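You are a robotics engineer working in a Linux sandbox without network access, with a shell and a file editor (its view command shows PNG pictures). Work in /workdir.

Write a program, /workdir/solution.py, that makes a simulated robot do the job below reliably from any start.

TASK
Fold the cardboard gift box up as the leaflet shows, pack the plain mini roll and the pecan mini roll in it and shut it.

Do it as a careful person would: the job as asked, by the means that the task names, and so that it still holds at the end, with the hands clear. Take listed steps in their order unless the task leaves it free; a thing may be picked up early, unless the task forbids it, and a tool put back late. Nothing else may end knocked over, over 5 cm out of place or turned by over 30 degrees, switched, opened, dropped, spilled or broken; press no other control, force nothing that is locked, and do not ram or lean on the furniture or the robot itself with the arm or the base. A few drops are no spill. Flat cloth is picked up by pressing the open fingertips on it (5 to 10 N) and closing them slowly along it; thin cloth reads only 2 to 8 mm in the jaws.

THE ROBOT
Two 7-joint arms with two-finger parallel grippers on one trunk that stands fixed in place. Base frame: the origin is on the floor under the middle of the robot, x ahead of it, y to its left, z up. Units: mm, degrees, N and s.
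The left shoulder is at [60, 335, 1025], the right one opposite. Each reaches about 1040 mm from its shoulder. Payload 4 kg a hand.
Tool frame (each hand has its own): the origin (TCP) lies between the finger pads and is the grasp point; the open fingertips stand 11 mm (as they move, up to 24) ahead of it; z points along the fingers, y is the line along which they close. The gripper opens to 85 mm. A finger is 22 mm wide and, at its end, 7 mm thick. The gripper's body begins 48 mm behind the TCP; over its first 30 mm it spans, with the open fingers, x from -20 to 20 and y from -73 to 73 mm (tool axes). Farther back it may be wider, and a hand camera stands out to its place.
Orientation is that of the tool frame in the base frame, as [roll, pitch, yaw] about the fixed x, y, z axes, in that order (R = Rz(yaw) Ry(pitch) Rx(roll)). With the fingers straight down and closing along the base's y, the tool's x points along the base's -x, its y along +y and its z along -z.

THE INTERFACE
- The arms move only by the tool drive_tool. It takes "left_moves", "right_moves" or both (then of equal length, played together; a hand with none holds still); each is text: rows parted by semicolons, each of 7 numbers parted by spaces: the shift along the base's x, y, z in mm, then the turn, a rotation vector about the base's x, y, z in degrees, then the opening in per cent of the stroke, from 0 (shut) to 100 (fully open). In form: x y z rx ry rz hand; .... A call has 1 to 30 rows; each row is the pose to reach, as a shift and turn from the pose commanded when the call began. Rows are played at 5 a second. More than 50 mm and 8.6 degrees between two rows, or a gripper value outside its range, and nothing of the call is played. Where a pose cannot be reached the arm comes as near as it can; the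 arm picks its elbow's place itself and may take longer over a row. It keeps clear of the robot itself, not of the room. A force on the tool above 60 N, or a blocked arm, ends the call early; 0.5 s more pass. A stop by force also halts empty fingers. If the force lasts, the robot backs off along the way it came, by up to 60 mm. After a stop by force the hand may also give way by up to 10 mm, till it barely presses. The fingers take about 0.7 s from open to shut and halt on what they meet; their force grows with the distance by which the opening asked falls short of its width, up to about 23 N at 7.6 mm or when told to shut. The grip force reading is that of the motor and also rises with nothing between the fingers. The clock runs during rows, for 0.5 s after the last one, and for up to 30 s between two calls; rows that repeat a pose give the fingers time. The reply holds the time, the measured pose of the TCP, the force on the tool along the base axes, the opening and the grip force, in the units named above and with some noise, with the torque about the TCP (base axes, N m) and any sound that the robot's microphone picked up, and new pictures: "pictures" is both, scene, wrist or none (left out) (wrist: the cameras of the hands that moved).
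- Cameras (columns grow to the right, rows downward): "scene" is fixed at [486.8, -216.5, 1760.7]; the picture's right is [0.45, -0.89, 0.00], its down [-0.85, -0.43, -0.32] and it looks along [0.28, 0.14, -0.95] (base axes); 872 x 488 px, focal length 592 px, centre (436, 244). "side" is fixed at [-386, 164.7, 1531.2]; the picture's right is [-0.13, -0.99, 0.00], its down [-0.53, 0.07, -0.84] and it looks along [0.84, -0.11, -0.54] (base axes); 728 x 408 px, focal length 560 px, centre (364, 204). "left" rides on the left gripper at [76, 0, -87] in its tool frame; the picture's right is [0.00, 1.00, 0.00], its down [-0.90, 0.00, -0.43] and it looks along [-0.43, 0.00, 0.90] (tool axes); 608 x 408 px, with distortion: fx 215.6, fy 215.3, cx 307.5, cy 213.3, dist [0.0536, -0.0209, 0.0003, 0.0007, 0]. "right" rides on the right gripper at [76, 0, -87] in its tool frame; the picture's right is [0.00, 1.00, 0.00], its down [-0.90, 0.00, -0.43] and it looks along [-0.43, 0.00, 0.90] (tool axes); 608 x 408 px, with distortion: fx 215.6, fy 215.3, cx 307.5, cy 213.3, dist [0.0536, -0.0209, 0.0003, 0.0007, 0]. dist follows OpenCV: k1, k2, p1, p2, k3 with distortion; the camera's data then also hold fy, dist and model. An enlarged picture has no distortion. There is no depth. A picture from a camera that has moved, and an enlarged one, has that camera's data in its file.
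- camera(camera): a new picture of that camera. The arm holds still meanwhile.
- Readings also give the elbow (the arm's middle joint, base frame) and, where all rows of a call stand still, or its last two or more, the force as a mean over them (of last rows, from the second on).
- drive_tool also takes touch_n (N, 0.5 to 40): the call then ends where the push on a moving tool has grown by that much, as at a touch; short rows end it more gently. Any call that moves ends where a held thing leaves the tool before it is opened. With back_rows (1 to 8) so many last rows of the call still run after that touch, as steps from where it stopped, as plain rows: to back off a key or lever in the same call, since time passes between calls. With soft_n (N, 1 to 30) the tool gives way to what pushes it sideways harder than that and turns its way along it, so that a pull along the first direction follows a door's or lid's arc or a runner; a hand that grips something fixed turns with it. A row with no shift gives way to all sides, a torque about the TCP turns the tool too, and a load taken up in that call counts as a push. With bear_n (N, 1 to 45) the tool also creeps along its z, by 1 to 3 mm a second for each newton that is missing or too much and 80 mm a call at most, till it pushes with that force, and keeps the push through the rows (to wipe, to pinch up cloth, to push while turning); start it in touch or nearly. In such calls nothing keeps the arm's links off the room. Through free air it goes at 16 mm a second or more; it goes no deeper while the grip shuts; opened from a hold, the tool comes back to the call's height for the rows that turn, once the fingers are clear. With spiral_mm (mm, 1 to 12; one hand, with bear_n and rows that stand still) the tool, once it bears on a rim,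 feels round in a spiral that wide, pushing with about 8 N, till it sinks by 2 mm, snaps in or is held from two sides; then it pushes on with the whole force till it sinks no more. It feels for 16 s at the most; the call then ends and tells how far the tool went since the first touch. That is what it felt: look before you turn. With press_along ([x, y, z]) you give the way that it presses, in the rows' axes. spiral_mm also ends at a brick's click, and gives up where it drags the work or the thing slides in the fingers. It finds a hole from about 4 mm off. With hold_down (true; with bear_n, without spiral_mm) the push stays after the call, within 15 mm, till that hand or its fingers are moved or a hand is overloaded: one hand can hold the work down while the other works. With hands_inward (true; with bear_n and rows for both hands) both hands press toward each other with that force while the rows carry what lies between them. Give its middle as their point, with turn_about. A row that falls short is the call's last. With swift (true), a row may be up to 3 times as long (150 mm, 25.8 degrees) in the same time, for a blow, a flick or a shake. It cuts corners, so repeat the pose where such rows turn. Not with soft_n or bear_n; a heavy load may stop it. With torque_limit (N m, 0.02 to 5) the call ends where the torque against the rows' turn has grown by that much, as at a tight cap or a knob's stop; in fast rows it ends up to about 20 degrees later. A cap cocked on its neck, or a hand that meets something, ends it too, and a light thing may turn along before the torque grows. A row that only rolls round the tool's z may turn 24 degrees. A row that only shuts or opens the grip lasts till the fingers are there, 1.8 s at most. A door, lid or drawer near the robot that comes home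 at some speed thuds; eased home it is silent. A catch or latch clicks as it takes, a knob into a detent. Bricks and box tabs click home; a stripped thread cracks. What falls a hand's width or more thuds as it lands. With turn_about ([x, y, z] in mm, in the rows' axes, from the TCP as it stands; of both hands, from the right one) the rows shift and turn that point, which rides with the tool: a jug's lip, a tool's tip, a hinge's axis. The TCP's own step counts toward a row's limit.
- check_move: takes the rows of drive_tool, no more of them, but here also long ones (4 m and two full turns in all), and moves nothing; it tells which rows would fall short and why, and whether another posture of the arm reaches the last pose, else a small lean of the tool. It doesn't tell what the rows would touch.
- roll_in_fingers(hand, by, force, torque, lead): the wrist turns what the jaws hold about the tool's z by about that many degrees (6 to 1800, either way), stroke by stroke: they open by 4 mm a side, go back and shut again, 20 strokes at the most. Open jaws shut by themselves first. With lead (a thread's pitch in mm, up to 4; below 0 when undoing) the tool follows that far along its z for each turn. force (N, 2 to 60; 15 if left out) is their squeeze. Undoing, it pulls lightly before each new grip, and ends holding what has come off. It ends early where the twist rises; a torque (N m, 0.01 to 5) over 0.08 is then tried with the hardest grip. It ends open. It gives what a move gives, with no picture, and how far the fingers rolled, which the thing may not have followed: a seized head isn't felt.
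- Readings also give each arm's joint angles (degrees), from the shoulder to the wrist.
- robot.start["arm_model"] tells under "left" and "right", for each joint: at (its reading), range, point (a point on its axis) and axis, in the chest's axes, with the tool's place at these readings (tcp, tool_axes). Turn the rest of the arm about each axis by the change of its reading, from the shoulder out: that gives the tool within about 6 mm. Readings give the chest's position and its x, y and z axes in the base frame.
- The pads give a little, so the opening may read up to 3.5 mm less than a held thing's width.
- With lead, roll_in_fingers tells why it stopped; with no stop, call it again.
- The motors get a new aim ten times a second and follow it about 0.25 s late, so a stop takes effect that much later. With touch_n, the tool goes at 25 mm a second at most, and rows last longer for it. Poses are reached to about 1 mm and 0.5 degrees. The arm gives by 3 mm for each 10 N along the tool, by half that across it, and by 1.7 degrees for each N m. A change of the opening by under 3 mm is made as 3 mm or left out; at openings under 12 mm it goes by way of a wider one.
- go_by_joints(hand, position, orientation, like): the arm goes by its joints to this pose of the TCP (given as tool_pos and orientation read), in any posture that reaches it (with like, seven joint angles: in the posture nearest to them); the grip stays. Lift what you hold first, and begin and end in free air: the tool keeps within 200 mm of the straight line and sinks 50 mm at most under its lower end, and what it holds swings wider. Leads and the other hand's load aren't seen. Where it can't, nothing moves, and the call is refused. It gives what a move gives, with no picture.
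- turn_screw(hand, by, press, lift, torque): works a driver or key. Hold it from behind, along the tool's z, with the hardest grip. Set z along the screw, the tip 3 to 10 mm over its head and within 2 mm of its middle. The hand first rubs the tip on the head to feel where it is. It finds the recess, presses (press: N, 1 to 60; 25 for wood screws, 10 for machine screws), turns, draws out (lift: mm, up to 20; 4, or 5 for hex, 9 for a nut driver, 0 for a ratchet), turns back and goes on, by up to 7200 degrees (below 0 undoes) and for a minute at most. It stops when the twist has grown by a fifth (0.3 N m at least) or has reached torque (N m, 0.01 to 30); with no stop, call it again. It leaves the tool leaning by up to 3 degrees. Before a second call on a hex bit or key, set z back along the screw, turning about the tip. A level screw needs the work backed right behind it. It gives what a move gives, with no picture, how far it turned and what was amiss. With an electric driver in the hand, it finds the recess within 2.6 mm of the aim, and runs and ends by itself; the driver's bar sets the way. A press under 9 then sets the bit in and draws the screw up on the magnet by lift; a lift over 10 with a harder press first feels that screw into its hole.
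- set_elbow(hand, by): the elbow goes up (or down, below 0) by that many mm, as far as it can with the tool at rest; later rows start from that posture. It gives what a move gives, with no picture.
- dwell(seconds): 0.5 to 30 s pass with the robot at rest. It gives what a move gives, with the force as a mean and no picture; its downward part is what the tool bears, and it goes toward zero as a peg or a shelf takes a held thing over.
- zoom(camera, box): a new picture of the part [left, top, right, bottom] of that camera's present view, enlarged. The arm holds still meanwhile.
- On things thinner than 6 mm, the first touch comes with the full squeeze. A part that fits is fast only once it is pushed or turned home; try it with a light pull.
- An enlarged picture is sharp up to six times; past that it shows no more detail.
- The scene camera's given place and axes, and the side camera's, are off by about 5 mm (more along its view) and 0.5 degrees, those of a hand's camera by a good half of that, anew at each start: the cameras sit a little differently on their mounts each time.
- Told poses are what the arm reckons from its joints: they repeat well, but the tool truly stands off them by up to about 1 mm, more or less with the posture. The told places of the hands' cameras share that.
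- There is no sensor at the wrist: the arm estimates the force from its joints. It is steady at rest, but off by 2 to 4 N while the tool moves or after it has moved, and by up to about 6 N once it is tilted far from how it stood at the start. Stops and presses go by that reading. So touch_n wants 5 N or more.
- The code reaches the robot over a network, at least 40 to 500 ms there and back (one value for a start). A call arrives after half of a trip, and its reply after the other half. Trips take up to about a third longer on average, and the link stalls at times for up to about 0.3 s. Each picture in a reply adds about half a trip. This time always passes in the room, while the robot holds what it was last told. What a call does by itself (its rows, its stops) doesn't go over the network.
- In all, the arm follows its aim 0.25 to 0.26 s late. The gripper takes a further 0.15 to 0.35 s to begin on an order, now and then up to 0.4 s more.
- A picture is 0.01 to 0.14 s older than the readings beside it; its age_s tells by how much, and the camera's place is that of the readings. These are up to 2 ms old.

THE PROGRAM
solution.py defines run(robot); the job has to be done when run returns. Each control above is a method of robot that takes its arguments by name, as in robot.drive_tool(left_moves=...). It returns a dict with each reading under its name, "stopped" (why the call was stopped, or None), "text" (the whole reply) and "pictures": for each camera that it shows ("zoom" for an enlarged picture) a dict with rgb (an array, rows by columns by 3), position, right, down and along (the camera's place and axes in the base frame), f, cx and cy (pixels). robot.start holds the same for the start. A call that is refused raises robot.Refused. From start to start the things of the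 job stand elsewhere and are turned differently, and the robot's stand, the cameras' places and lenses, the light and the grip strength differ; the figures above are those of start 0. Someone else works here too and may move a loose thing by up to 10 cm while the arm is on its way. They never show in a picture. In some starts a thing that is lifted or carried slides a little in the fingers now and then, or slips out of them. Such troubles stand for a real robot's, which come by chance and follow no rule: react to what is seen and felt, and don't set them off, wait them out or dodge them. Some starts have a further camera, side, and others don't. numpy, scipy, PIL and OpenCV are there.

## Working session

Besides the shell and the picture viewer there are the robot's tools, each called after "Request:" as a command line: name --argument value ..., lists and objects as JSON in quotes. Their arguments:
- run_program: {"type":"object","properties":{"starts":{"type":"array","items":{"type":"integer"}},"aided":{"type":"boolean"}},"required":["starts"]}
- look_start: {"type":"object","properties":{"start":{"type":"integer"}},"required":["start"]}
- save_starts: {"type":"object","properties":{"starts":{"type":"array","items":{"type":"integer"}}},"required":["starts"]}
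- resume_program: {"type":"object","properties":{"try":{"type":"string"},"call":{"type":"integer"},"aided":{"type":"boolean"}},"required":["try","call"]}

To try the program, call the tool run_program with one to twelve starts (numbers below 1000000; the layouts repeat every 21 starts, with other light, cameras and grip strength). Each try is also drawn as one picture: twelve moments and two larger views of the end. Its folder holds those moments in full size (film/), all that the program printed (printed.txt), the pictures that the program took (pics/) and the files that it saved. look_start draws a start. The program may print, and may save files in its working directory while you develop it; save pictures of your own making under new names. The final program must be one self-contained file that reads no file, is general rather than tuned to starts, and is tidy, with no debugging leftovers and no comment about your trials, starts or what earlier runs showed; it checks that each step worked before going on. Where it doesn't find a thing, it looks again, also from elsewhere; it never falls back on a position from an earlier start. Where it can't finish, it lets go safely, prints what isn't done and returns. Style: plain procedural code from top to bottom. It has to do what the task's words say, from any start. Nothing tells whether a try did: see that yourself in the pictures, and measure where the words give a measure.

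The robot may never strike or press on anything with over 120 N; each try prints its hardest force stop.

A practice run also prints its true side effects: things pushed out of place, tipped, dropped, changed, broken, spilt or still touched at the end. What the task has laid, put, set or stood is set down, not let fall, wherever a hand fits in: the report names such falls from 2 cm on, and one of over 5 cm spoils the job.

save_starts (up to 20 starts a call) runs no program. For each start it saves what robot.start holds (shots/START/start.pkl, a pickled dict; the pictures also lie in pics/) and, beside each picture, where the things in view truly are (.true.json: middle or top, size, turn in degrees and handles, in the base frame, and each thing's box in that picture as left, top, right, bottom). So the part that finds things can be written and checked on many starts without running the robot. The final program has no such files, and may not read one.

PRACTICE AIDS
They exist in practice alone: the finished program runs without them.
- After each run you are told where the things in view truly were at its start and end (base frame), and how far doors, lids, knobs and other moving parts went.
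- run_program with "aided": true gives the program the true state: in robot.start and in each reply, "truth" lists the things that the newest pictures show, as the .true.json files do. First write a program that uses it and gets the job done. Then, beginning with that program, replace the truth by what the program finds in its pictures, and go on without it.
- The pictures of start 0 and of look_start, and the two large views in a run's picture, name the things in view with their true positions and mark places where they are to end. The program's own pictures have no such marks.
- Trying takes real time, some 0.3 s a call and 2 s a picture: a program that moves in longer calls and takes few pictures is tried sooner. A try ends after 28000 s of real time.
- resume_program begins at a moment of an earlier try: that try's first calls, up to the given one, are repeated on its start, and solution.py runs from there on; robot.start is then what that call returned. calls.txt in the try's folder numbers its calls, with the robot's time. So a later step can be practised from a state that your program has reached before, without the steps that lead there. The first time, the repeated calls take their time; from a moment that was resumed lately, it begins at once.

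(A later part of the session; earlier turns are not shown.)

```bash
cd /workdir; cat lib/c_room.py
```

```text
# ---------------------------------------------------------------- pictures

def project(view, points):
    """Pixels and depths of points in a view."""
    local = (points - view["position"]) @ view["axes"].T
    depth = np.maximum(local[..., 2:], 1)
    return view["f"] * local[..., :2] / depth + view["centre"], depth[..., 0]


def hull(view, points):
    """The convex outline of points in a view."""
    return cv2.convexHull(np.clip(project(view, points)[0], -4000, 4000).astype(np.float32))[:, 0]


def sample(image, pixels):
    """An image's values at pixels given in rows and columns; 0 outside it."""
    if pixels.size == 0:
        return np.zeros(pixels.shape[:-1])
    return cv2.remap(image, np.clip(pixels, -9, 9999).astype(np.float32), None, cv2.INTER_LINEAR)


def painted(shape, *polygons):
    mask = np.zeros(shape[:2], np.uint8)
    for polygon in polygons:
        cv2.fillPoly(mask, [np.rint(np.asarray(polygon) * 16).astype(np.int32)], 1, shift=4)
    return mask


def covered(weights, *polygons):
    """The sum of an image's values inside polygons."""
    mask = painted(weights.shape, *polygons)
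    return cv2.mean(weights, mask)[0] * cv2.countNonZero(mask)


def corrected(view, error):
    """A view with its camera shifted (mm) and turned (degrees) along its own axes."""
    return {**view, "position": view["position"] + error[:3] @ view["axes"],
            "axes": cv2.Rodrigues(np.radians(error[3:]))[0] @ view["axes"]}


def hidden_by(hand, view):
    """The part of a view that an arm may hide."""
    mask = np.zeros(view["rgb"].shape[:2], np.uint8)
    centres = balls(hand, measured(hand), width(hand), np.array(state["reply"][hand + "_elbow"]))
    for pixel, depth, radius in zip(*project(view, centres[:7 if hand == view["camera"] else None]), RADII * 1.25 + 2):
        stretch = np.hypot(1, np.linalg.norm(pixel - view["centre"]) / view["f"])
        if depth > radius and stretch < 3:
            cv2.circle(mask, tuple(pixel.astype(int).tolist()), int(view["f"] * radius / depth * stretch), 1, -1)
    if hand == view["camera"]:
        light = view["rgb"].max(2)
        mask &= cv2.dilate((light < 0.55 * np.percentile(light, 70)).astype(np.uint8), np.ones((11, 11)))
    if hand in state["loads"]:
        mask |= painted(mask.shape, hull(view, carry(measured(hand) @ state["loads"][hand], SKIN * 1.3)))
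    return mask


def as_view(picture, camera):
    """A picture without distortion, with its colours taken against the table's and the robot masked out."""
    rgb, f, centre = picture["rgb"], picture["f"], np.array([picture["cx"], picture["cy"]])
    clear = np.ones(rgb.shape[:2], np.float32)
    if "dist" in picture:
        lens = np.array([[f, 0, centre[0]], [0, picture["fy"], centre[1]], [0, 0, 1]])
        plain = np.array([[f, 0, centre[0]], [0, f, centre[1]], [0, 0, 1]])
        rgb, clear = (cv2.undistort(image, lens, np.array(picture["dist"]), None, plain) for image in (rgb, clear))
    view = {"camera": camera, "f": f, "centre": centre, "position": np.array(picture["position"]),
            "axes": np.array([picture["right"], picture["down"], picture["along"]]),
            "rgb": cv2.GaussianBlur(rgb.astype(np.float32), (0, 0), 0.8)}
    view = corrected(view, state["lenses"].get(camera, np.zeros(6)))
    view["clear"] = clear * (1 - hidden_by("left", view)) * (1 - hidden_by("right", view))
    red, green, blue = view["rgb"].transpose(2, 0, 1) + 5
    tones = np.dstack([(blue - red) / (blue + red), np.log(red / green), np.log(blue / green)])
    table = tones[(tones[..., 0] > 0.02) & (blue > 45) & (view["clear"] > 0.99)]
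    if len(table) > 4000 or camera not in state["whites"]:
        state["whites"][camera] = np.median(table, 0) if len(table) > 500 else np.float32([0.12, -0.14, 0.1])
    tones -= state["whites"][camera]
    return {**view, "blue": tones[..., 0].copy(), "tint": tones[..., 1:]}


def look(camera):
    return as_view(call("camera", camera=camera)["pictures"][camera], camera)


def refine(score, start, steps, rounds=4):
    """Climb to the best score by ever finer steps."""
    best, moves = (score(start), np.array(start, float)), np.array(list(itertools.product((0, -1, 1), repeat=len(start))))
    for scale in 0.5 ** np.arange(rounds):
        for _ in range(20):
            step = max(((score(place), place) for place in best[1] + moves[1:] * steps * scale), key=lambda s: s[0])
            if step[0] <= best[0]:
                break
            best = step
    return best


# ---------------------------------------------------------------- the room
# Maps of the table's plane have a row for each x and a column for each y.

CELL = 5.0
MAP_CORNER = np.array([0.0, -1200.0])
MAP = np.dstack([*np.mgrid[0:1600:CELL, -1200:1000:CELL], np.full((320, 440), TABLE)])
LEAFLET = np.array([(x, y, z) for y in (-210, 210) for x, z in ((-97, 0), (0, 265), (97, 0))], float)
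ROLL = np.array([125.0, 42.0, 38.0])
ROLL_CORE = np.array([(x, 0, 0) for x in (-42, 0, 42)], float)


def cells(points):
    """Columns and rows of points on a map."""
    return ((points[..., :2] - MAP_CORNER) / CELL)[..., ::-1]


def look_up(name, points):
    """The values of one of the room's maps under points."""
    columns, rows = np.moveaxis(np.rint(cells(points)).astype(int), -1, 0)
    return state[name][np.clip(rows, 0, MAP.shape[0] - 1), np.clip(columns, 0, MAP.shape[1] - 1)]


def distance_to(mask):
    return CELL * cv2.distanceTransform((mask == 0).astype(np.uint8), cv2.DIST_L2, 5)


def opened(mask, size):
    return cv2.morphologyEx(mask.astype(np.uint8), cv2.MORPH_OPEN, np.ones((size, size), np.uint8)) > 0


def from_above(view):
    """Where a view shows the table's plane, and how blue it is there."""
    pixels = project(view, MAP)[0]
    steep = view["position"][2] - TABLE > 0.42 * np.linalg.norm(MAP - view["position"], axis=2)
    return (sample(view["clear"], pixels) > 0.99) & steep, sample(view["blue"], pixels)


def onto_table(view, rays):
    """Where rays from a camera meet the table's plane."""
    drop = np.maximum(-rays[..., 2:], 0.05 * np.linalg.norm(rays, axis=-1, keepdims=True))
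    return view["position"] + rays * (view["position"][2] - TABLE) / drop


def shadow(view, corners):
    """The part of the map that something with these corners hides from a view."""
    return cv2.convexHull(cells(onto_table(view, corners - view["position"])).astype(np.float32))[:, 0]


def find_blank(bare, card):
    """The flat blank's pose, and how well its shape fits there (1 at best)."""
    best, size = (-np.inf, None), 121
    for yaw in range(0, 360, 4):
        shape = painted((size, size), *[carry(turn(Z, yaw), outline(name, {}))[:, 1::-1] / CELL + size // 2
                                        for name in PANELS]).astype(np.float32)
        rim = cv2.dilate(shape, np.ones((7, 7))) - shape
        score = (cv2.filter2D(card - 3 * bare, -1, shape, borderType=cv2.BORDER_CONSTANT)
                 + cv2.filter2D(bare - card, -1, 2 * rim, borderType=cv2.BORDER_CONSTANT)) / (shape + 2 * rim).sum()
        cell = np.unravel_index(score.argmax(), score.shape)
        best = max(best, (score[cell], flat_pose(*MAP[cell][:2], yaw)), key=lambda fit: fit[0])
    return best


def find_leaflet(views, bares, pales):
    """The place (x, y, yaw) of the standing leaflet whose outline best covers the pale part of the table in each view."""
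    weights = [pale - 2.0 * bare for bare, pale in zip(bares, pales)]

    def score(place):
        return sum(covered(weight, shadow(view, carry(flat_pose(*place), LEAFLET))) for view, weight in zip(views, weights))

    if "leaflet" in state:
        value, place = refine(score, state["leaflet"], (16, 16, 4), 2)
        return place if value > score(state["leaflet"]) + 150 else state["leaflet"]
    always = opened(sum(pales) * (sum(bares) == 0), 9)
    if not always.any():
        return None
    middle = MAP[np.unravel_index(distance_to(~always).argmax(), always.shape)][:2]
    starts = [(*(middle + (x, y)), yaw) for x in (-100, 0, 100) for y in (-100, 0, 100) for yaw in range(0, 180, 15)]
    return max((refine(score, start, (32, 32, 8)) for start in sorted(starts, key=score)[-3:]), key=lambda fit: fit[0])[1]


def map_things(views):
    """Note what stands on the table besides the carton, as far as some views show it."""
    seens, bares, pales = [], [], []
    for view in views:
        seen, blue = from_above(view)
        carton = painted(MAP.shape, *[shadow(view, carry(state["box"], outline(name, state["folds"]))) for name in PANELS])
        bares.append(opened(seen & (blue > -0.06), 3) & (state["inside"] > 0))
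        seens.append(seen & (distance_to(carton) >= 18) | bares[-1])
        pales.append(1.0 * (seens[-1] & (abs(blue + 0.22) < 0.12) & (state["inside"] > 15)))
    place = find_leaflet(views, bares, pales)
    if place is None:
        return False
    state["leaflet"], leaflet = place, flat_pose(*place)
    for half, top in ((97, 66), (73, 132), (49, 198), (25, 265)):
        state["blocks"]["leaflet", top] = (leaflet, np.array([-half, -210, 0]), np.array([half, 210, top]))
    under = painted(MAP.shape, *[cells(carry(state["box"], outline(name, state["folds"]))) for name in PANELS
                                 if outline(name, state["folds"])[:, 2].max() < 10])
    state["taken"] = np.where(np.any(seens, 0), ~np.any(bares, 0), state["taken"] & (distance_to(under) >= 18))
    state["free"] = distance_to(opened(state["taken"] & (state["inside"] > 15), 4) | (MAP[..., 0] < 120)
                                | painted(MAP.shape, cells(carry(leaflet, LEAFLET[[0, 2, 5, 3]]))))
    return True


def map_room(views):
    """Find the table, the walls, the blank and the leaflet."""
    seens, blues = zip(*map(from_above, views))
    bare = np.any([opened(seen & (blue > -0.06), 3) for seen, blue in zip(seens, blues)], 0)
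    _, labels, stats, _ = cv2.connectedComponentsWithStats(cv2.dilate(bare.astype(np.uint8), np.ones((5, 5))))
    bare &= stats[labels, cv2.CC_STAT_AREA] > 800
    card = np.any([seen & (abs(blue + 0.28) < 0.075) for seen, blue in zip(seens, blues)], 0) & ~bare
    fit, box = find_blank(bare.astype(np.float32), card.astype(np.float32))
    if fit < 0.5:
        return False
    rim = cv2.convexHull(MAP[bare][:, :2].astype(np.float32))[:, 0]
    table = painted(MAP.shape, cells(rim)) > 0
    state.update(box=box, inside=distance_to(~table) - distance_to(table), taken=table, blocks=dict(MAST))
    state.pop("leaflet", None)
    corners = np.c_[cv2.boxPoints(cv2.minAreaRect(rim)), [TABLE] * 4]
    for k, (first, second) in enumerate(zip(corners, np.roll(corners, 1, 0))):
        outward = unit(first + second - 2 * corners.mean(0))
        if all(outward @ (first - shoulder) > 120 for shoulder in SHOULDER.values()):
            state["blocks"]["wall", k] = (aim(first, outward, Z), np.array([-3000, -3000, 0]), np.full(3, 3000))
    return map_things(views)
```

```bash
cd /workdir; cat lib/d_sight.py
```

```text
# ---------------------------------------------------------------- looking closely

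# The line of sight, in the tool frame, about which a hand's camera sees most past the fingers.
SIGHT = aim((76, 0, -87), (-0.22, 0, 1), Y)


def look_at(point, distance, hands=HANDS, unlike=(), wide=None):
    """View a point with a hand's camera, held otherwise than for some earlier views and with its width one way."""
    options = []
    for hand, lean, spin in itertools.product(hands, (0, 15, 30, 45), range(0, 360, 30)):
        pose = (shift(*point) @ turn(np.cross(Z, SHOULDER[hand] - point), lean) @ turn(Z, spin)
                @ aim((0, 0, distance), -Z, Y) @ np.linalg.inv(SIGHT))
        cost = strain(hand, [pose], STROKE, obstacles()) + lean / 25
        cost += np.linalg.norm((pose - state["aim"][hand])[:3, 3]) / 600
        cost += 0 if wide is None else 1.5 * (1 - abs(pose[:3, 1] @ wide))
        cost += sum(4 * max(0, 0.3 + view["axes"][0] @ pose[:3, 1]) for view in unlike)
        options.append((cost, hand, pose))
    for _, hand, pose in sorted(options, key=lambda option: option[0])[:4]:
        try:
            travel(hand, pose, STROKE)
            return look(hand)
        except Trouble:
            continue
    raise Trouble("no camera gets a view of the work")


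def hulls(view, box, folds):
    """The outline of each panel in a view."""
    return [hull(view, carry(box @ panel_pose(name, folds), [(x, y, z) for x, y in PANELS[name][3] for z in (0, CARD)]))
            for name in PANELS]


def evidence(view):
    """For each pixel: up to 1 where it shows card in front of open table, and down to -1 where it shows the table."""
    if "evidence" not in view:
        rows, columns = np.indices(view["clear"].shape)
        spots = onto_table(view, np.dstack([*((np.dstack([columns, rows]) - view["centre"]) / view["f"]).transpose(2, 0, 1),
                                            np.ones(rows.shape)]) @ view["axes"])
        ground = (look_up("inside", spots) > 8) & (look_up("free", spots) > 12)
        ground &= painted(ground.shape, hull(view, carry(flat_pose(*state["leaflet"]), LEAFLET * 1.1))) == 0
        card = np.clip((-0.13 - view["blue"]) / 0.06, -1, 1) * (view["clear"] > 0.99)
        view["evidence"] = np.where(card < 0, card, card * (view["blue"] > -0.45) * np.where(ground, 1, 0.1)).astype(np.float32)
    return view["evidence"]


def grain(view):
    """About how many millimetres of the table a pixel spans."""
    return (view["position"][2] - TABLE) / view["f"]


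def overlap(views, box, folds):
    """How much card less how much table, in square centimetres, the carton's silhouette covers in some views."""
    return sum(covered(evidence(view), *hulls(view, box, folds)) * (grain(view) / 10) ** 2 for view in views)


NEIGHBOURS = np.mgrid[-1:2, -1:2, -1:2].reshape(3, -1).T


def displaced(views, box):
    """Whether some views are explained clearly better by a carton that stands a little aside."""
    scores = [overlap(views, flat_pose(*place), state["folds"]) for place in place_of(box) + NEIGHBOURS * (12, 12, 4)]
    return max(scores) > overlap(views, box, state["folds"]) + 5


def seek_carton(views):
    """The pose, some way round the last one, in which the carton's silhouette best covers the card in some views."""
    def score(place):
        return overlap(views, flat_pose(*place), state["folds"])

    starts = place_of(state["box"]) + np.mgrid[-120:121:40, -120:121:40, -40:41:20].reshape(3, -1).T
    return flat_pose(*max((refine(score, start, (16, 16, 6)) for start in sorted(starts, key=score)[-2:]),
                          key=lambda fit: fit[0])[1])


def merit(views, box, folds):
    """How well some views are explained by a carton, less how far its folds are from those expected."""
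    return overlap(views, box, folds) - sum(abs(angle - fold(name)) for name, angle in folds.items()) / 40


def scan_folds(views, box):
    """The folds that best explain some views, trying each group of free panels at all angles."""
    groups = [("back wall", "lid"), ("flap",), ("left wing",), ("right wing",), ("front wall", "inner wall")]
    tray = [("wall top", "inner wall")] + [(name,) for name in TRAY if "side" in name or "ear" in name]
    folds = state["folds"]
    for group in groups + tray:
        if group in tray and locked(folds):
            break
        options = [{**folds, **dict(zip(group, angles))} for angles in itertools.product(range(0, 101, 10), repeat=len(group))]
        best = max(options, key=lambda option: merit(views, box, option))
        if merit(views, box, best) > merit(views, box, folds) + 1.5:
            folds = best
    return folds


def beyond(polygon, pixels):
    """How far pixels lie outside a convex outline."""
    sides = np.roll(polygon, -1, 0) - polygon
    normals = sides[:, ::-1] * (1, -1) / (np.linalg.norm(sides, axis=1, keepdims=True) + 1e-9)
    return (pixels @ normals.T - (polygon * normals).sum(1)).max(1)


def edge_points(name):
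    """Points along a panel's edges on both its faces, and the way each edge runs."""
    corners, points, runs = np.array(PANELS[name][3], float), [], []
    for first, second in zip(corners, np.roll(corners, 1, 0)):
        count = max(1, int(np.linalg.norm(second - first) / 5))
        for part, z in itertools.product((np.arange(count) + 0.5) / count, (0, CARD)):
            points.append((*(first + part * (second - first)), z))
            runs.append((*unit(second - first), 0))
    return np.array(points), np.array(runs)


EDGES = {name: edge_points(name) for name in PANELS}
EDGE_OWNERS = np.concatenate([[k] * len(EDGES[name][0]) for k, name in enumerate(PANELS)])


def edges_at(box, folds, onward=0):
    return np.concatenate([carry(box @ panel_pose(name, folds), points + onward * runs)
                           for name, (points, runs) in EDGES.items()])


def silhouette(view, box, folds):
    """The edge points on the carton's silhouette in a view: their numbers, pixels and outward normals."""
    (pixels, depths), ahead = project(view, edges_at(box, folds)), project(view, edges_at(box, folds, 1))[0]
    outlines = hulls(view, box, folds)
    normals = (ahead - pixels)[:, ::-1] * (1, -1) / (np.linalg.norm(ahead - pixels, axis=1, keepdims=True) + 1e-9)
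    middles = np.array([polygon.mean(0) for polygon in outlines])[EDGE_OWNERS]
    normals *= np.sign(((pixels - middles) * normals).sum(1, keepdims=True))
    clearance = np.min([beyond(polygon, pixels + gap * normals) - gap for polygon in outlines for gap in (1, 4)], 0)
    chosen = np.flatnonzero((clearance > -0.4) & (depths > 40) & (sample(view["clear"], pixels[None])[0] > 0.99))
    return chosen, pixels[chosen], normals[chosen]


def match_edges(view, box, folds, reach):
    """The silhouette's points near which card meets table: their numbers, that pixel, and their normals."""
    chosen, pixels, normals = silhouette(view, box, folds)
    if not len(chosen):
        return chosen, pixels, normals
    offsets = np.arange(-reach - 3, reach + 3.1, 0.5)
    lines = pixels[:, None] + offsets[:, None] * normals[:, None]
    blue, clear = sample(view["blue"], lines), sample(view["clear"], lines) > 0.99
    level = np.clip(np.percentile(blue, 20), -0.45, -0.2) / 2
    table, card = (np.cumsum(clear & side, 1) for side in (blue > level, blue <= level))
    steps = (table[:, 12:] - table[:, 6:-6] == 6) & (card[:, 6:-6] - card[:, :-12] == 6)
    nearest = np.where(steps, abs(offsets[6:-6]), np.inf).argmin(1)
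    found, good = pixels + (offsets[6:-6][nearest, None] + 0.25) * normals, steps.any(1)
    return chosen[good], found[good], normals[good]


def agreement(view, box, folds):
    """The share of the silhouette that a view bears out, of the part about which it tells anything."""
    _, pixels, normals = silhouette(view, box, folds)
    gap = max(3.5, 3 / grain(view))
    inner, outer = sample(evidence(view), np.array([pixels - gap * normals, pixels + gap * normals]))
    right, wrong = (outer < -0.5) & (inner > 0), (inner < -0.5) | (outer > 0.5)
    return right.sum() / (right.sum() + wrong.sum() + 3)


def fit_carton(views, box, folds, doubts, slack=20, cameras=()):
    """Fit the carton's silhouette to views: its pose, the folds that are in doubt by so many degrees, and the
    errors of some cameras."""
    start = np.r_[place_of(box), [folds.get(name, 0) for name in doubts], [0] * 6 * len(cameras)]
    spread = np.r_[slack, slack, slack / 3, list(doubts.values()), [3, 3, 4, 0.35, 0.35, 0.35] * len(cameras)]

    def unpack(values):
        errors = dict(zip(cameras, values[3 + len(doubts):].reshape(-1, 6)))
        return (flat_pose(*values[:3]), {**folds, **dict(zip(doubts, values[3:]))},
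                [corrected(view, errors[view["camera"]]) for view in views] if cameras else views, errors)

    def misses(values, matches):
        box, folds, views, _ = unpack(values)
        points = edges_at(box, folds)
        return np.concatenate([((project(view, points[chosen])[0] - found) * normals).sum(1)
                               for view, (chosen, found, normals) in zip(views, matches)])

    values = start
    for reach in (14, 10, 7, 5, 4, 3):
        now = unpack(values)
        matches = [match_edges(view, *now[:2], reach) for view in now[2]]
        for _ in range(2):
            errors = misses(values, matches)
            slopes = np.column_stack([(misses(values + step, matches) - errors) * 100 for step in np.eye(len(start)) / 100])
            weighted = slopes.T / (1 + (4 * errors / reach) ** 2) / 9
            values = values - np.linalg.solve(weighted @ slopes + np.diag(spread ** -2.0),
                                              weighted @ errors + (values - start) / spread ** 2)
    return unpack(values)


def doubts(folds, degrees):
    """How far each fold may be off; those of a locked tray, and those not yet made, hardly at all."""
    return {name: degrees if abs(folds.get(name, 0)) > 8 and not (locked(folds) and name in TRAY) else 1
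            for name in PANELS if name != "base"}


def recognise(scene, close):
    """Work out from two views how the carton stands and is folded. Tells whether they bear that out."""
    views, boxes, fits = [scene, close], [state["box"]], []
    if displaced(views, state["box"]):
        boxes += list(seek_carton(views) @ np.array([shift(y=y) for y in (0, -30, 30)]))
    for box in boxes:
        box = fit_carton([close], box, state["folds"], doubts(state["folds"], 4), slack=4)[0]
        folds = scan_folds(views, box)
        fits.append(fit_carton([close], box, folds, doubts(folds, 8))[:2])
    box, folds = max(fits, key=lambda fit: merit(views, *fit))
    sure = agreement(close, box, folds) > 0.8
    state.update(box=box, folds=folds if sure else state["folds"])
    return sure


# ---------------------------------------------------------------- finding the rolls
# A roll's frame lies at its middle, with x along it.

# Each roll's paper band: its tint and half its width.
BANDS = {"plain": ((0.25, -0.29), 16), "pecan": ((0.0, -0.62), 14)}
BOARD = 8.0
SKIN_X, SKIN_ANGLE = (part.ravel() for part in np.meshgrid(np.arange(-61, 62, 2), np.radians(np.arange(0, 360, 10))))
SKIN_NORMALS = np.c_[0 * SKIN_X, np.cos(SKIN_ANGLE), np.sin(SKIN_ANGLE)]
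SKIN = SKIN_NORMALS * ROLL / 2 + np.outer(SKIN_X, X)


def roll_marks(view, name):
    """For each pixel, from -1 to 1: how like a roll's band (with its white print) it is, and how like its cake."""
    if name not in view:
        like = {kind: np.clip((0.22 - np.linalg.norm(view["tint"] - tint, axis=2)) / 0.08, -1, 1)
                for kind, (tint, _) in BANDS.items()}
        band = np.maximum(like[name], np.minimum(like["plain"], 0))
        cake = np.interp(view["tint"] @ (1, -1), (0.7, 1.0, 1.2, 1.5), (-1, 0, 0, 1))
        view[name] = [(mark * (view["clear"] > 0.99)).astype(np.float32) for mark in (band, cake)]
    return view[name]


def roll_match(view, name, roll):
    """How well a roll's band and its cake, each 1 at best, are seen where a pose puts them."""
    points = carry(roll, SKIN)
    rays = view["position"] - points
    facing = np.maximum((SKIN_NORMALS @ roll[:3, :3].T * rays).sum(1) / np.linalg.norm(rays, axis=1), 0)
    pixels, banded = project(view, points)[0][None], abs(SKIN_X) < BANDS[name][1]
    return np.array([np.average(sample(mark, pixels)[0], weights=facing * part + 1e-9)
                     for mark, part in zip(roll_marks(view, name), (banded, ~banded))])


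def fit_roll(view, name, roll, height):
    """The pose, near a given one and so high over the table, that best fits a roll in a view."""
    def posed(place):
        return shift(z=height + ROLL[2] / 2) @ flat_pose(*place)

    return posed(refine(lambda place: roll_match(view, name, posed(place)).sum(), place_of(roll), (4, 4, 4))[1])


def spot_roll(view, name):
    """The pose of a roll that a view shows anywhere on the table, or None."""
    band, cake = (cv2.blur(sample(mark, project(view, MAP + ROLL[2] * Z)[0]), (3, 3)) for mark in roll_marks(view, name))
    spots = MAP[(band > 0) & (distance_to(cake > 0.2) < 30) & (state["inside"] > 0)][:1500]
    if not len(spots):
        return None
    poses = np.concatenate([flat_pose(*spots[:, :2].T, yaw) for yaw in range(0, 180, 10)])
    middle, *ends = (sample(mark, cells(carry(poses, [(x, y, 0) for x in places for y in (-9, 0, 9)]))).mean(1)
                     for mark, places in ((band, (-6, 6)), (cake, (-50, -38, -26)), (cake, (26, 38, 50))))
    roll = fit_roll(view, name, poses[np.argmax(middle + np.min(ends, 0) + np.mean(ends, 0))], BOARD)
    beside = carry(roll, [(x, y, -ROLL[2] / 2) for x in range(-50, 51, 10) for y in (-27, 27)])
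    if in_tray(roll):
        roll = fit_roll(view, name, roll, CARD)
    elif np.mean(sample(view["blue"], project(view, beside)[0][None]) < -0.2) < 0.75:
        roll = fit_roll(view, name, roll, 0)
    return roll if (roll_match(view, name, roll) > (0.35, 0.08)).all() else None


def in_tray(roll):
    """Whether a roll lies with both its ends inside the carton's walls."""
    ends = carry(np.linalg.inv(state["box"]) @ roll, [(-ROLL[0] / 2, 0, 0), (ROLL[0] / 2, 0, 0)])
    return bool((abs(ends[:, :2]) < (84, 50)).all())


def note_roll(name, roll):
    """Remember where a roll lies: in the carton, or where the hands and the carton have to keep off it."""
    state["blocks"].pop(name, None)
    state["packed"].pop(name, None)
    if in_tray(roll):
        state["packed"][name] = np.linalg.inv(state["box"]) @ roll
    else:
        state["blocks"][name] = (roll, -ROLL / 2, ROLL / 2)
        corners = carry(roll, ROLL / 2 * [(-1, -1, 0), (-1, 1, 0), (1, 1, 0), (1, -1, 0)])
        state["free"] = np.minimum(state["free"], distance_to(painted(MAP.shape, cells(corners))))


def map_rolls(views):
    """Note each roll as the first of some views that shows it has it."""
    for name in BANDS:
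        for view in views:
            roll = spot_roll(view, name)
            if roll is not None:
                note_roll(name, roll)
                break


# ---------------------------------------------------------------- keeping track

def table_views():
    """Views of the table, one after another: from the fixed cameras, and then from the hands."""
    let_go()
    for camera in sorted(set(state["robot"].start["pictures"]) - set(HANDS)):
        yield look(camera)
    for x, y in itertools.product((500, 800), (-150, 200, -500)):
        with suppress(Trouble):
            yield look_at(np.array([x, y, TABLE]), 450)


def calibrate():
    """Learn from views of the flat blank how the cameras really sit. Tells whether the views agree."""
    views = []
    for hand in HANDS:
        own = []
        for distance in (340, 250, 180):
            with suppress(Trouble):
                own.append(look_at(carry(state["box"], (0, 45, 0)), distance, [hand], own))
        park(hand)
        views += own
    state["box"] = seek_carton(views)
    box, _, views, errors = fit_carton([*views, look("scene")], state["box"], {}, {}, cameras=(*HANDS, "scene"))
    if min(agreement(view, box, {}) for view in views) < 0.75:
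        return False
    state.update(box=box, lenses=errors)
    return True


def survey():
    """Map the room, and set the cameras right."""
    map_room([as_view(picture, camera) for camera, picture in state["robot"].start["pictures"].items()])
    for _ in range(3):
        views = []
        for view in table_views():
            views.append(view)
            if map_room(views):
                map_rolls(views)
                if calibrate():
                    return
                break
    raise Trouble("the flat blank is not to be found")


def inspect():
    """With the hands off it, find out how the carton stands and is folded, and where the other things are."""
    closes = []
    for _ in range(4):
        let_go()
        scene = look("scene")
        box = seek_carton([scene]) if displaced([scene], state["box"]) else state["box"]
        rim = rim_points(state["folds"], 30)
        closes.append(look_at(carry(box, (rim.min(0) + rim.max(0)) / 2), 300, unlike=closes[-1:], wide=box[:3, 1]))
        if recognise(scene, closes[-1]):
            map_things([scene])
            map_rolls([closes[-1], scene] if locked(state["folds"]) else [scene])
            return
    raise Trouble("the carton is not to be recognised")


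def glance(hand):
    """Correct the carton's pose by a hand's camera, and make sure that it has not been moved."""
    views = [look(hand), look("scene")]
    box = fit_carton(views[:1], state["box"], state["folds"], doubts(state["folds"], 3), slack=4)[0]
    if displaced(views, box):
        raise Trouble("the carton is not where it was")
    state["box"] = box


def find_roll(name):
    """Look for a roll from afar and then from close by."""
    for view in table_views():
        roll = spot_roll(view, name)
        if roll is not None:
            roll = spot_roll(look_at(roll[:3, 3], 230), name)
        if roll is not None:
            note_roll(name, roll)
            return roll
    raise Trouble("the %s roll is not to be found" % name)


def check_roll(name, roll, hand):
    """A roll's pose as the hand over it sees it, if it has not been moved."""
    view = look(hand)
    seen = fit_roll(view, name, roll, roll[2, 3] - TABLE - ROLL[2] / 2)
    if (roll_match(view, name, seen) < (0.3, 0.05)).any() or np.linalg.norm(place_of(np.linalg.inv(roll) @ seen)) > 14:
        raise Trouble("the %s roll is not where it was" % name)
    return seen
```

```bash
cd /workdir; cat lib/e_plan.py
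```

```text
# ---------------------------------------------------------------- who does what, and where
# A stroke is a list of (pose in the box frame, opening); a way of doing a step is a list of strokes.

def rim_points(folds, spacing):
    """Points along the edges of all the panels."""
    points = []
    for name in PANELS:
        corners = outline(name, folds)
        points += [np.linspace(a, b, 1 + int(np.linalg.norm(b - a) / spacing), endpoint=False)
                   for a, b in zip(corners, np.roll(corners, 1, 0))]
    return np.concatenate(points)


def above(pose, height):
    """The same pose with its fingertips at least at a height over the table."""
    return shift(z=max(0, height - carry(pose, (0, 0, tip(0)))[2])) @ pose


def hover(pose):
    return above(pose, carton_top() + 35)


def holds(points, folds=None, leans=(30, 45)):
    """Poses (box frame) in which a shut fingertip presses on one of the points and clears the card."""
    card = cKDTree(rim_points({**state["folds"], **(folds or {})}, 6))
    found = []
    for point, azimuth, lean, roll in itertools.product(points, range(0, 360, 30), leans, (0, 180)):
        pose = (shift(*point) @ turn(Z, azimuth) @ turn(Y, lean) @ aim((-PAD / 2, 0, tip(0)), -Z, Y)
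                @ turn(Z, roll))
        if (card.query(carry(pose, HAND_BALLS[2:, :3]))[0] - HAND_BALLS[2:, 3]).min() > 2:
            found.append([pose])
    return found


def both_rolls(ways):
    """Each way as it is, and with the hand rolled half round."""
    return [[[(pose @ roll, opening) for pose, opening in stroke] for stroke in way]
            for way in ways for roll in (np.eye(4), HALF_TURN)]


def sketch(way):
    """A few poses, with their openings, that stand for a whole way."""
    steps = [(hover(way[0][0][0]), way[0][0][1])]
    for stroke in way:
        steps += [stroke[k] for k in np.unique(np.linspace(0, len(stroke) - 1, 2 + len(stroke) // 6).astype(int))]
    return [np.array(part) for part in zip(*steps, (hover(steps[-1][0]), steps[-1][1]))]


def footing(boxes, ground, folds):
    """What it costs for the carton to stand at each pose: off other things, with the ground points on the table."""
    free = look_up("free", carry(boxes, rim_points(folds, 30))).min(-1)
    inside = look_up("inside", carry(boxes, [(x, y, 0) for x, y in ground + PANELS["base"][3]])).min(-1)
    return shortfall((free - 2) / 25) + shortfall((inside + 5) / 20)


def placings():
    """The carton's pose and others that it could be given, with a first guess of what getting there costs."""
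    x, y, yaw = place_of(state["box"])
    if handles():
        grid = np.mgrid[250:875:25, -550:575:25, 0:360:15]
    else:
        grid = np.mgrid[x - 210:x + 211:15, y - 210:y + 211:15, yaw:yaw + 0.5]
    places = np.vstack([(x, y, yaw), grid.reshape(3, -1).T])
    costs = (2 if handles() else 4) + np.hypot(places[:, 0] - x, places[:, 1] - y) / 300 + abs(wrapped(places[:, 2] - yaw)) / 150
    costs[0] = 0
    return flat_pose(*places.T), costs


def crowding(hand, runs, poses, openings, count=None):
    """What it costs for the other arm to be at each of its runs of poses while a hand is at its own."""
    gaps = arm_gap(balls(OTHER[hand], runs)[..., :count, :], balls(hand, poses, openings)[..., :count, :])
    return shortfall((gaps - 8) / 50)


def best_help(hand, box, runs, beside, first):
    """The cost and the run of poses with which the other hand best helps a hand that is at some poses."""
    costs = strain(OTHER[hand], box @ runs)
    good = costs < IMPOSSIBLE
    if good.any():
        costs[good] += crowding(hand, box @ runs[good, first:], box @ beside[0], beside[1])
    return costs.min(), runs[costs.argmin(), 1:]


def choose(ways, presses, then, ground, hands):
    """The cheapest plan: where the carton stands and how it gets there, who works, which way, and who helps how."""
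    boxes, costs = placings()
    costs += footing(boxes, ground, state["folds"])
    boxes, costs = boxes[costs < IMPOSSIBLE], costs[costs < IMPOSSIBLE]
    sketches, helps, options = [sketch(way) for way in ways], [[] for _ in ways], []
    for k, way in enumerate(ways):
        floor = 0
        for runs, beside, first in [(presses, sketches[k], 1)] * bool(presses) + [
                (runs, way[stroke][-1], 0) for runs, stroke in then]:
            runs = np.array([[hover(run[0]), *run] for run in runs])
            tight = crowding("left", runs[:, first:], *beside, len(HAND_BALLS))
            helps[k].append((runs[tight < IMPOSSIBLE], beside, first))
            floor += tight.min()
        for hand in hands:
            bounds = costs + floor + joint_strain(hand, boxes[:, None] @ sketches[k][0])
            options += [(bounds[n], n, hand, k) for n in np.flatnonzero(bounds < IMPOSSIBLE)]
    best, slides = {"cost": IMPOSSIBLE + 4}, {}
    for bound, n, hand, k in sorted(options)[:8000]:
        if bound >= best["cost"] - 0.5:
            break
        parts, chosen = [costs[n], strain(hand, boxes[n] @ sketches[k][0], sketches[k][1])], []
        for task in helps[k]:
            if max(parts) < IMPOSSIBLE and sum(parts) < best["cost"]:
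                cost, run = best_help(hand, boxes[n], *task)
                parts.append(cost)
                chosen.append(run)
        if max(parts) < IMPOSSIBLE and sum(parts) < best["cost"]:
            if n not in slides:
                slides[n] = (0, None) if np.allclose(boxes[n], state["box"]) else best_slide(boxes[n])
            if slides[n][0] < IMPOSSIBLE and sum(parts) + slides[n][0] < best["cost"]:
                best = {"cost": sum(parts) + slides[n][0], "slide": slides[n][1], "hand": hand, "way": ways[k],
                        "runs": chosen, "box": boxes[n], "parts": parts}
    if "hand" not in best:
        raise Trouble("there is no place where the hands can do this")
    return best


# ---------------------------------------------------------------- moving the carton

def pinch_at(point, across):
    """Fingers down, with their tips at a point and closing along a direction."""
    return aim(point, -Z, across) @ shift(z=-tip(0))


def handles():
    """Poses (box frame) in which a hand can hold a side wall."""
    return [turn(X, lean, np.array([0, 0, 26.0])) @ pinch_at((84 * s, 0, 26), X) @ turn(Z, roll)
            for side, s in SIDES.items() if fold(side + " side") > 75
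            for lean in (0, 25, -25) for roll in (0, 180)]


def best_slide(goal):
    """The cost and the (hand, grasp, poses of the carton) of the best way to slide the carton to a pose."""
    start = place_of(state["box"])
    spin = wrapped(yaw_of(goal) - start[2])
    grasps = np.array(handles() or [turn(Z, roll) @ aim((0, 20, CARD + tip(STROKE)), -Z, Y) for roll in range(0, 360, 60)])
    rim = rim_points(state["folds"], 20)
    least = min(10, look_up("free", carry(state["box"], rim)).min() - 1)
    spots = sorted(start[:2] + np.mgrid[-240:241:60, -240:241:60].reshape(2, -1).T,
                   key=lambda spot: np.linalg.norm(spot - start[:2]) + np.linalg.norm(spot - goal[:2, 3]))
    best = (IMPOSSIBLE, None)
    for spot, angle in itertools.product([None, *spots], (spin, spin - 360 * np.sign(spin))):
        end = np.array([*goal[:2, 3], start[2] + angle])
        stops = [start, end] if spot is None else [start, np.r_[spot, start[2]], np.r_[spot, end[2]], end]
        places = np.concatenate([np.linspace(a, b, 2 + int(np.linalg.norm((b - a) / (25, 25, 6))))[1:]
                                 for a, b in zip(stops, stops[1:])])
        boxes = flat_pose(*np.vstack([start, places]).T)
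        cost = len(places) / 100
        if cost > best[0] - 0.5 or look_up("inside", carry(boxes, [(0, 30, 0)])).min() < 25 \
                or look_up("free", carry(boxes, rim)).min() < least:
            continue
        for hand in HANDS:
            costs = cost + strain(hand, boxes[np.linspace(0, len(places), 8).astype(int)] @ grasps[:, None], 30)
            if costs.min() < best[0]:
                best = (costs.min(), (hand, grasps[costs.argmin()], boxes))
    return best


def slide(hand, grasp, boxes):
    """Slide the carton over the table, by a wall or, while it has none, under two fingertips."""
    walled, opening = bool(handles()), 18 if locked(state["folds"]) else 38
    park(OTHER[hand])
    arrive(hand, grasp, opening if walled else STROKE)
    work(hand, shift(z=6) @ grasp, grasp)
    if walled:
        pinch(hand, "the wall")
    move(hand, *boxes @ shift(z=1.5 if walled else -5) @ grasp, step=30 if walled else 12)
    state["box"] = boxes[-1]
    if walled:
        work(hand, grasp)
        grip(hand, opening)
    inspect()


# ---------------------------------------------------------------- working on the carton

def work(hand, *poses, **options):
    """Move a hand through poses given in the box frame."""
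    return move(hand, *[state["box"] @ pose for pose in poses], **options)


def play(hand, *strokes):
    for stroke in strokes:
        work(hand, *[pose for pose, _ in stroke], opening=[opening for _, opening in stroke])
        say('stroke', hand)


def pinch(hand, what):
    """Shut the fingers, and make sure that there is card between them."""
    grip(hand, 0)
    if width(hand) < 1.2:
        raise Trouble("the fingers missed " + what)


def arrive(hand, pose, opening):
    """Bring a hand over a pose in the box frame, and look again at where the carton is."""
    travel(hand, state["box"] @ hover(pose), opening)
    state["busy"].add(hand)
    glance(hand)
    work(hand, hover(pose))


def press_on(hand, pose, newtons):
    """Hold the carton down with a fingertip."""
    arrive(hand, pose, 0)
    work(hand, shift(z=6) @ pose)
    unloaded, spot = force(hand)[2], measured(hand)[:2, 3]
    work(hand, shift(z=-newtons / 4) @ pose, step=5)
    for _ in range(4):
        lack = newtons - (force(hand)[2] - unloaded)
        if lack < 4:
            break
        nudge(hand, (*np.clip(spot - measured(hand)[:2, 3], -3, 3), -min(lack / 2, 6)), step=3)
    state["holder"] = hand


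def arrange(ways, presses=(), then=(), ground=(), hands=HANDS):
    """Plan a step, and put the carton where it can be done."""
    for _ in range(5):
        plan = choose(ways, presses, then, list(ground), hands)
        print('PLAN %.1f' % plan['cost'], np.array(plan['parts']), plan['hand'], plan['box'][:2, 3].round(), round(float(yaw_of(plan['box']))), 'slide' * (plan['slide'] is not None))
        if plan["slide"] is None:
            return plan
        slide(*plan["slide"])
    raise Trouble("the carton does not go where it is needed")


def prepare(ways, presses=(), newtons=0, ground=(), then=()):
    """Arrange a step, set the holding hand down and bring the working one up.

    Each of then is a choice of runs for the other hand, and the stroke after which it makes one of them.
    """
    plan = arrange(both_rolls(ways), presses, then, ground)
    hand, way = plan["hand"], plan["way"]
    park(hand if presses else OTHER[hand])
    if presses:
        press_on(OTHER[hand], plan["runs"][0][0], newtons)
    arrive(hand, *way[0][0])
    return hand, way, *plan["runs"][1:]


def withdraw(hand):
    """Raise a hand until its fingertips are over the carton's top, and park it."""
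    lack = TABLE + carton_top() + 25 - carry(state["aim"][hand], (0, 0, tip(0)))[2]
    if lack > 0 and hand in state["busy"]:
        with suppress(Trouble):
            nudge(hand, lack * Z)
    state["busy"].discard(hand)
    if hand == state["holder"]:
        state["holder"] = None
    park(hand)


def let_go():
    """Take both hands off the carton, the holding one last."""
    for hand in sorted(HANDS, key=lambda hand: (hand not in state["busy"], hand == state["holder"])):
        withdraw(hand)
```

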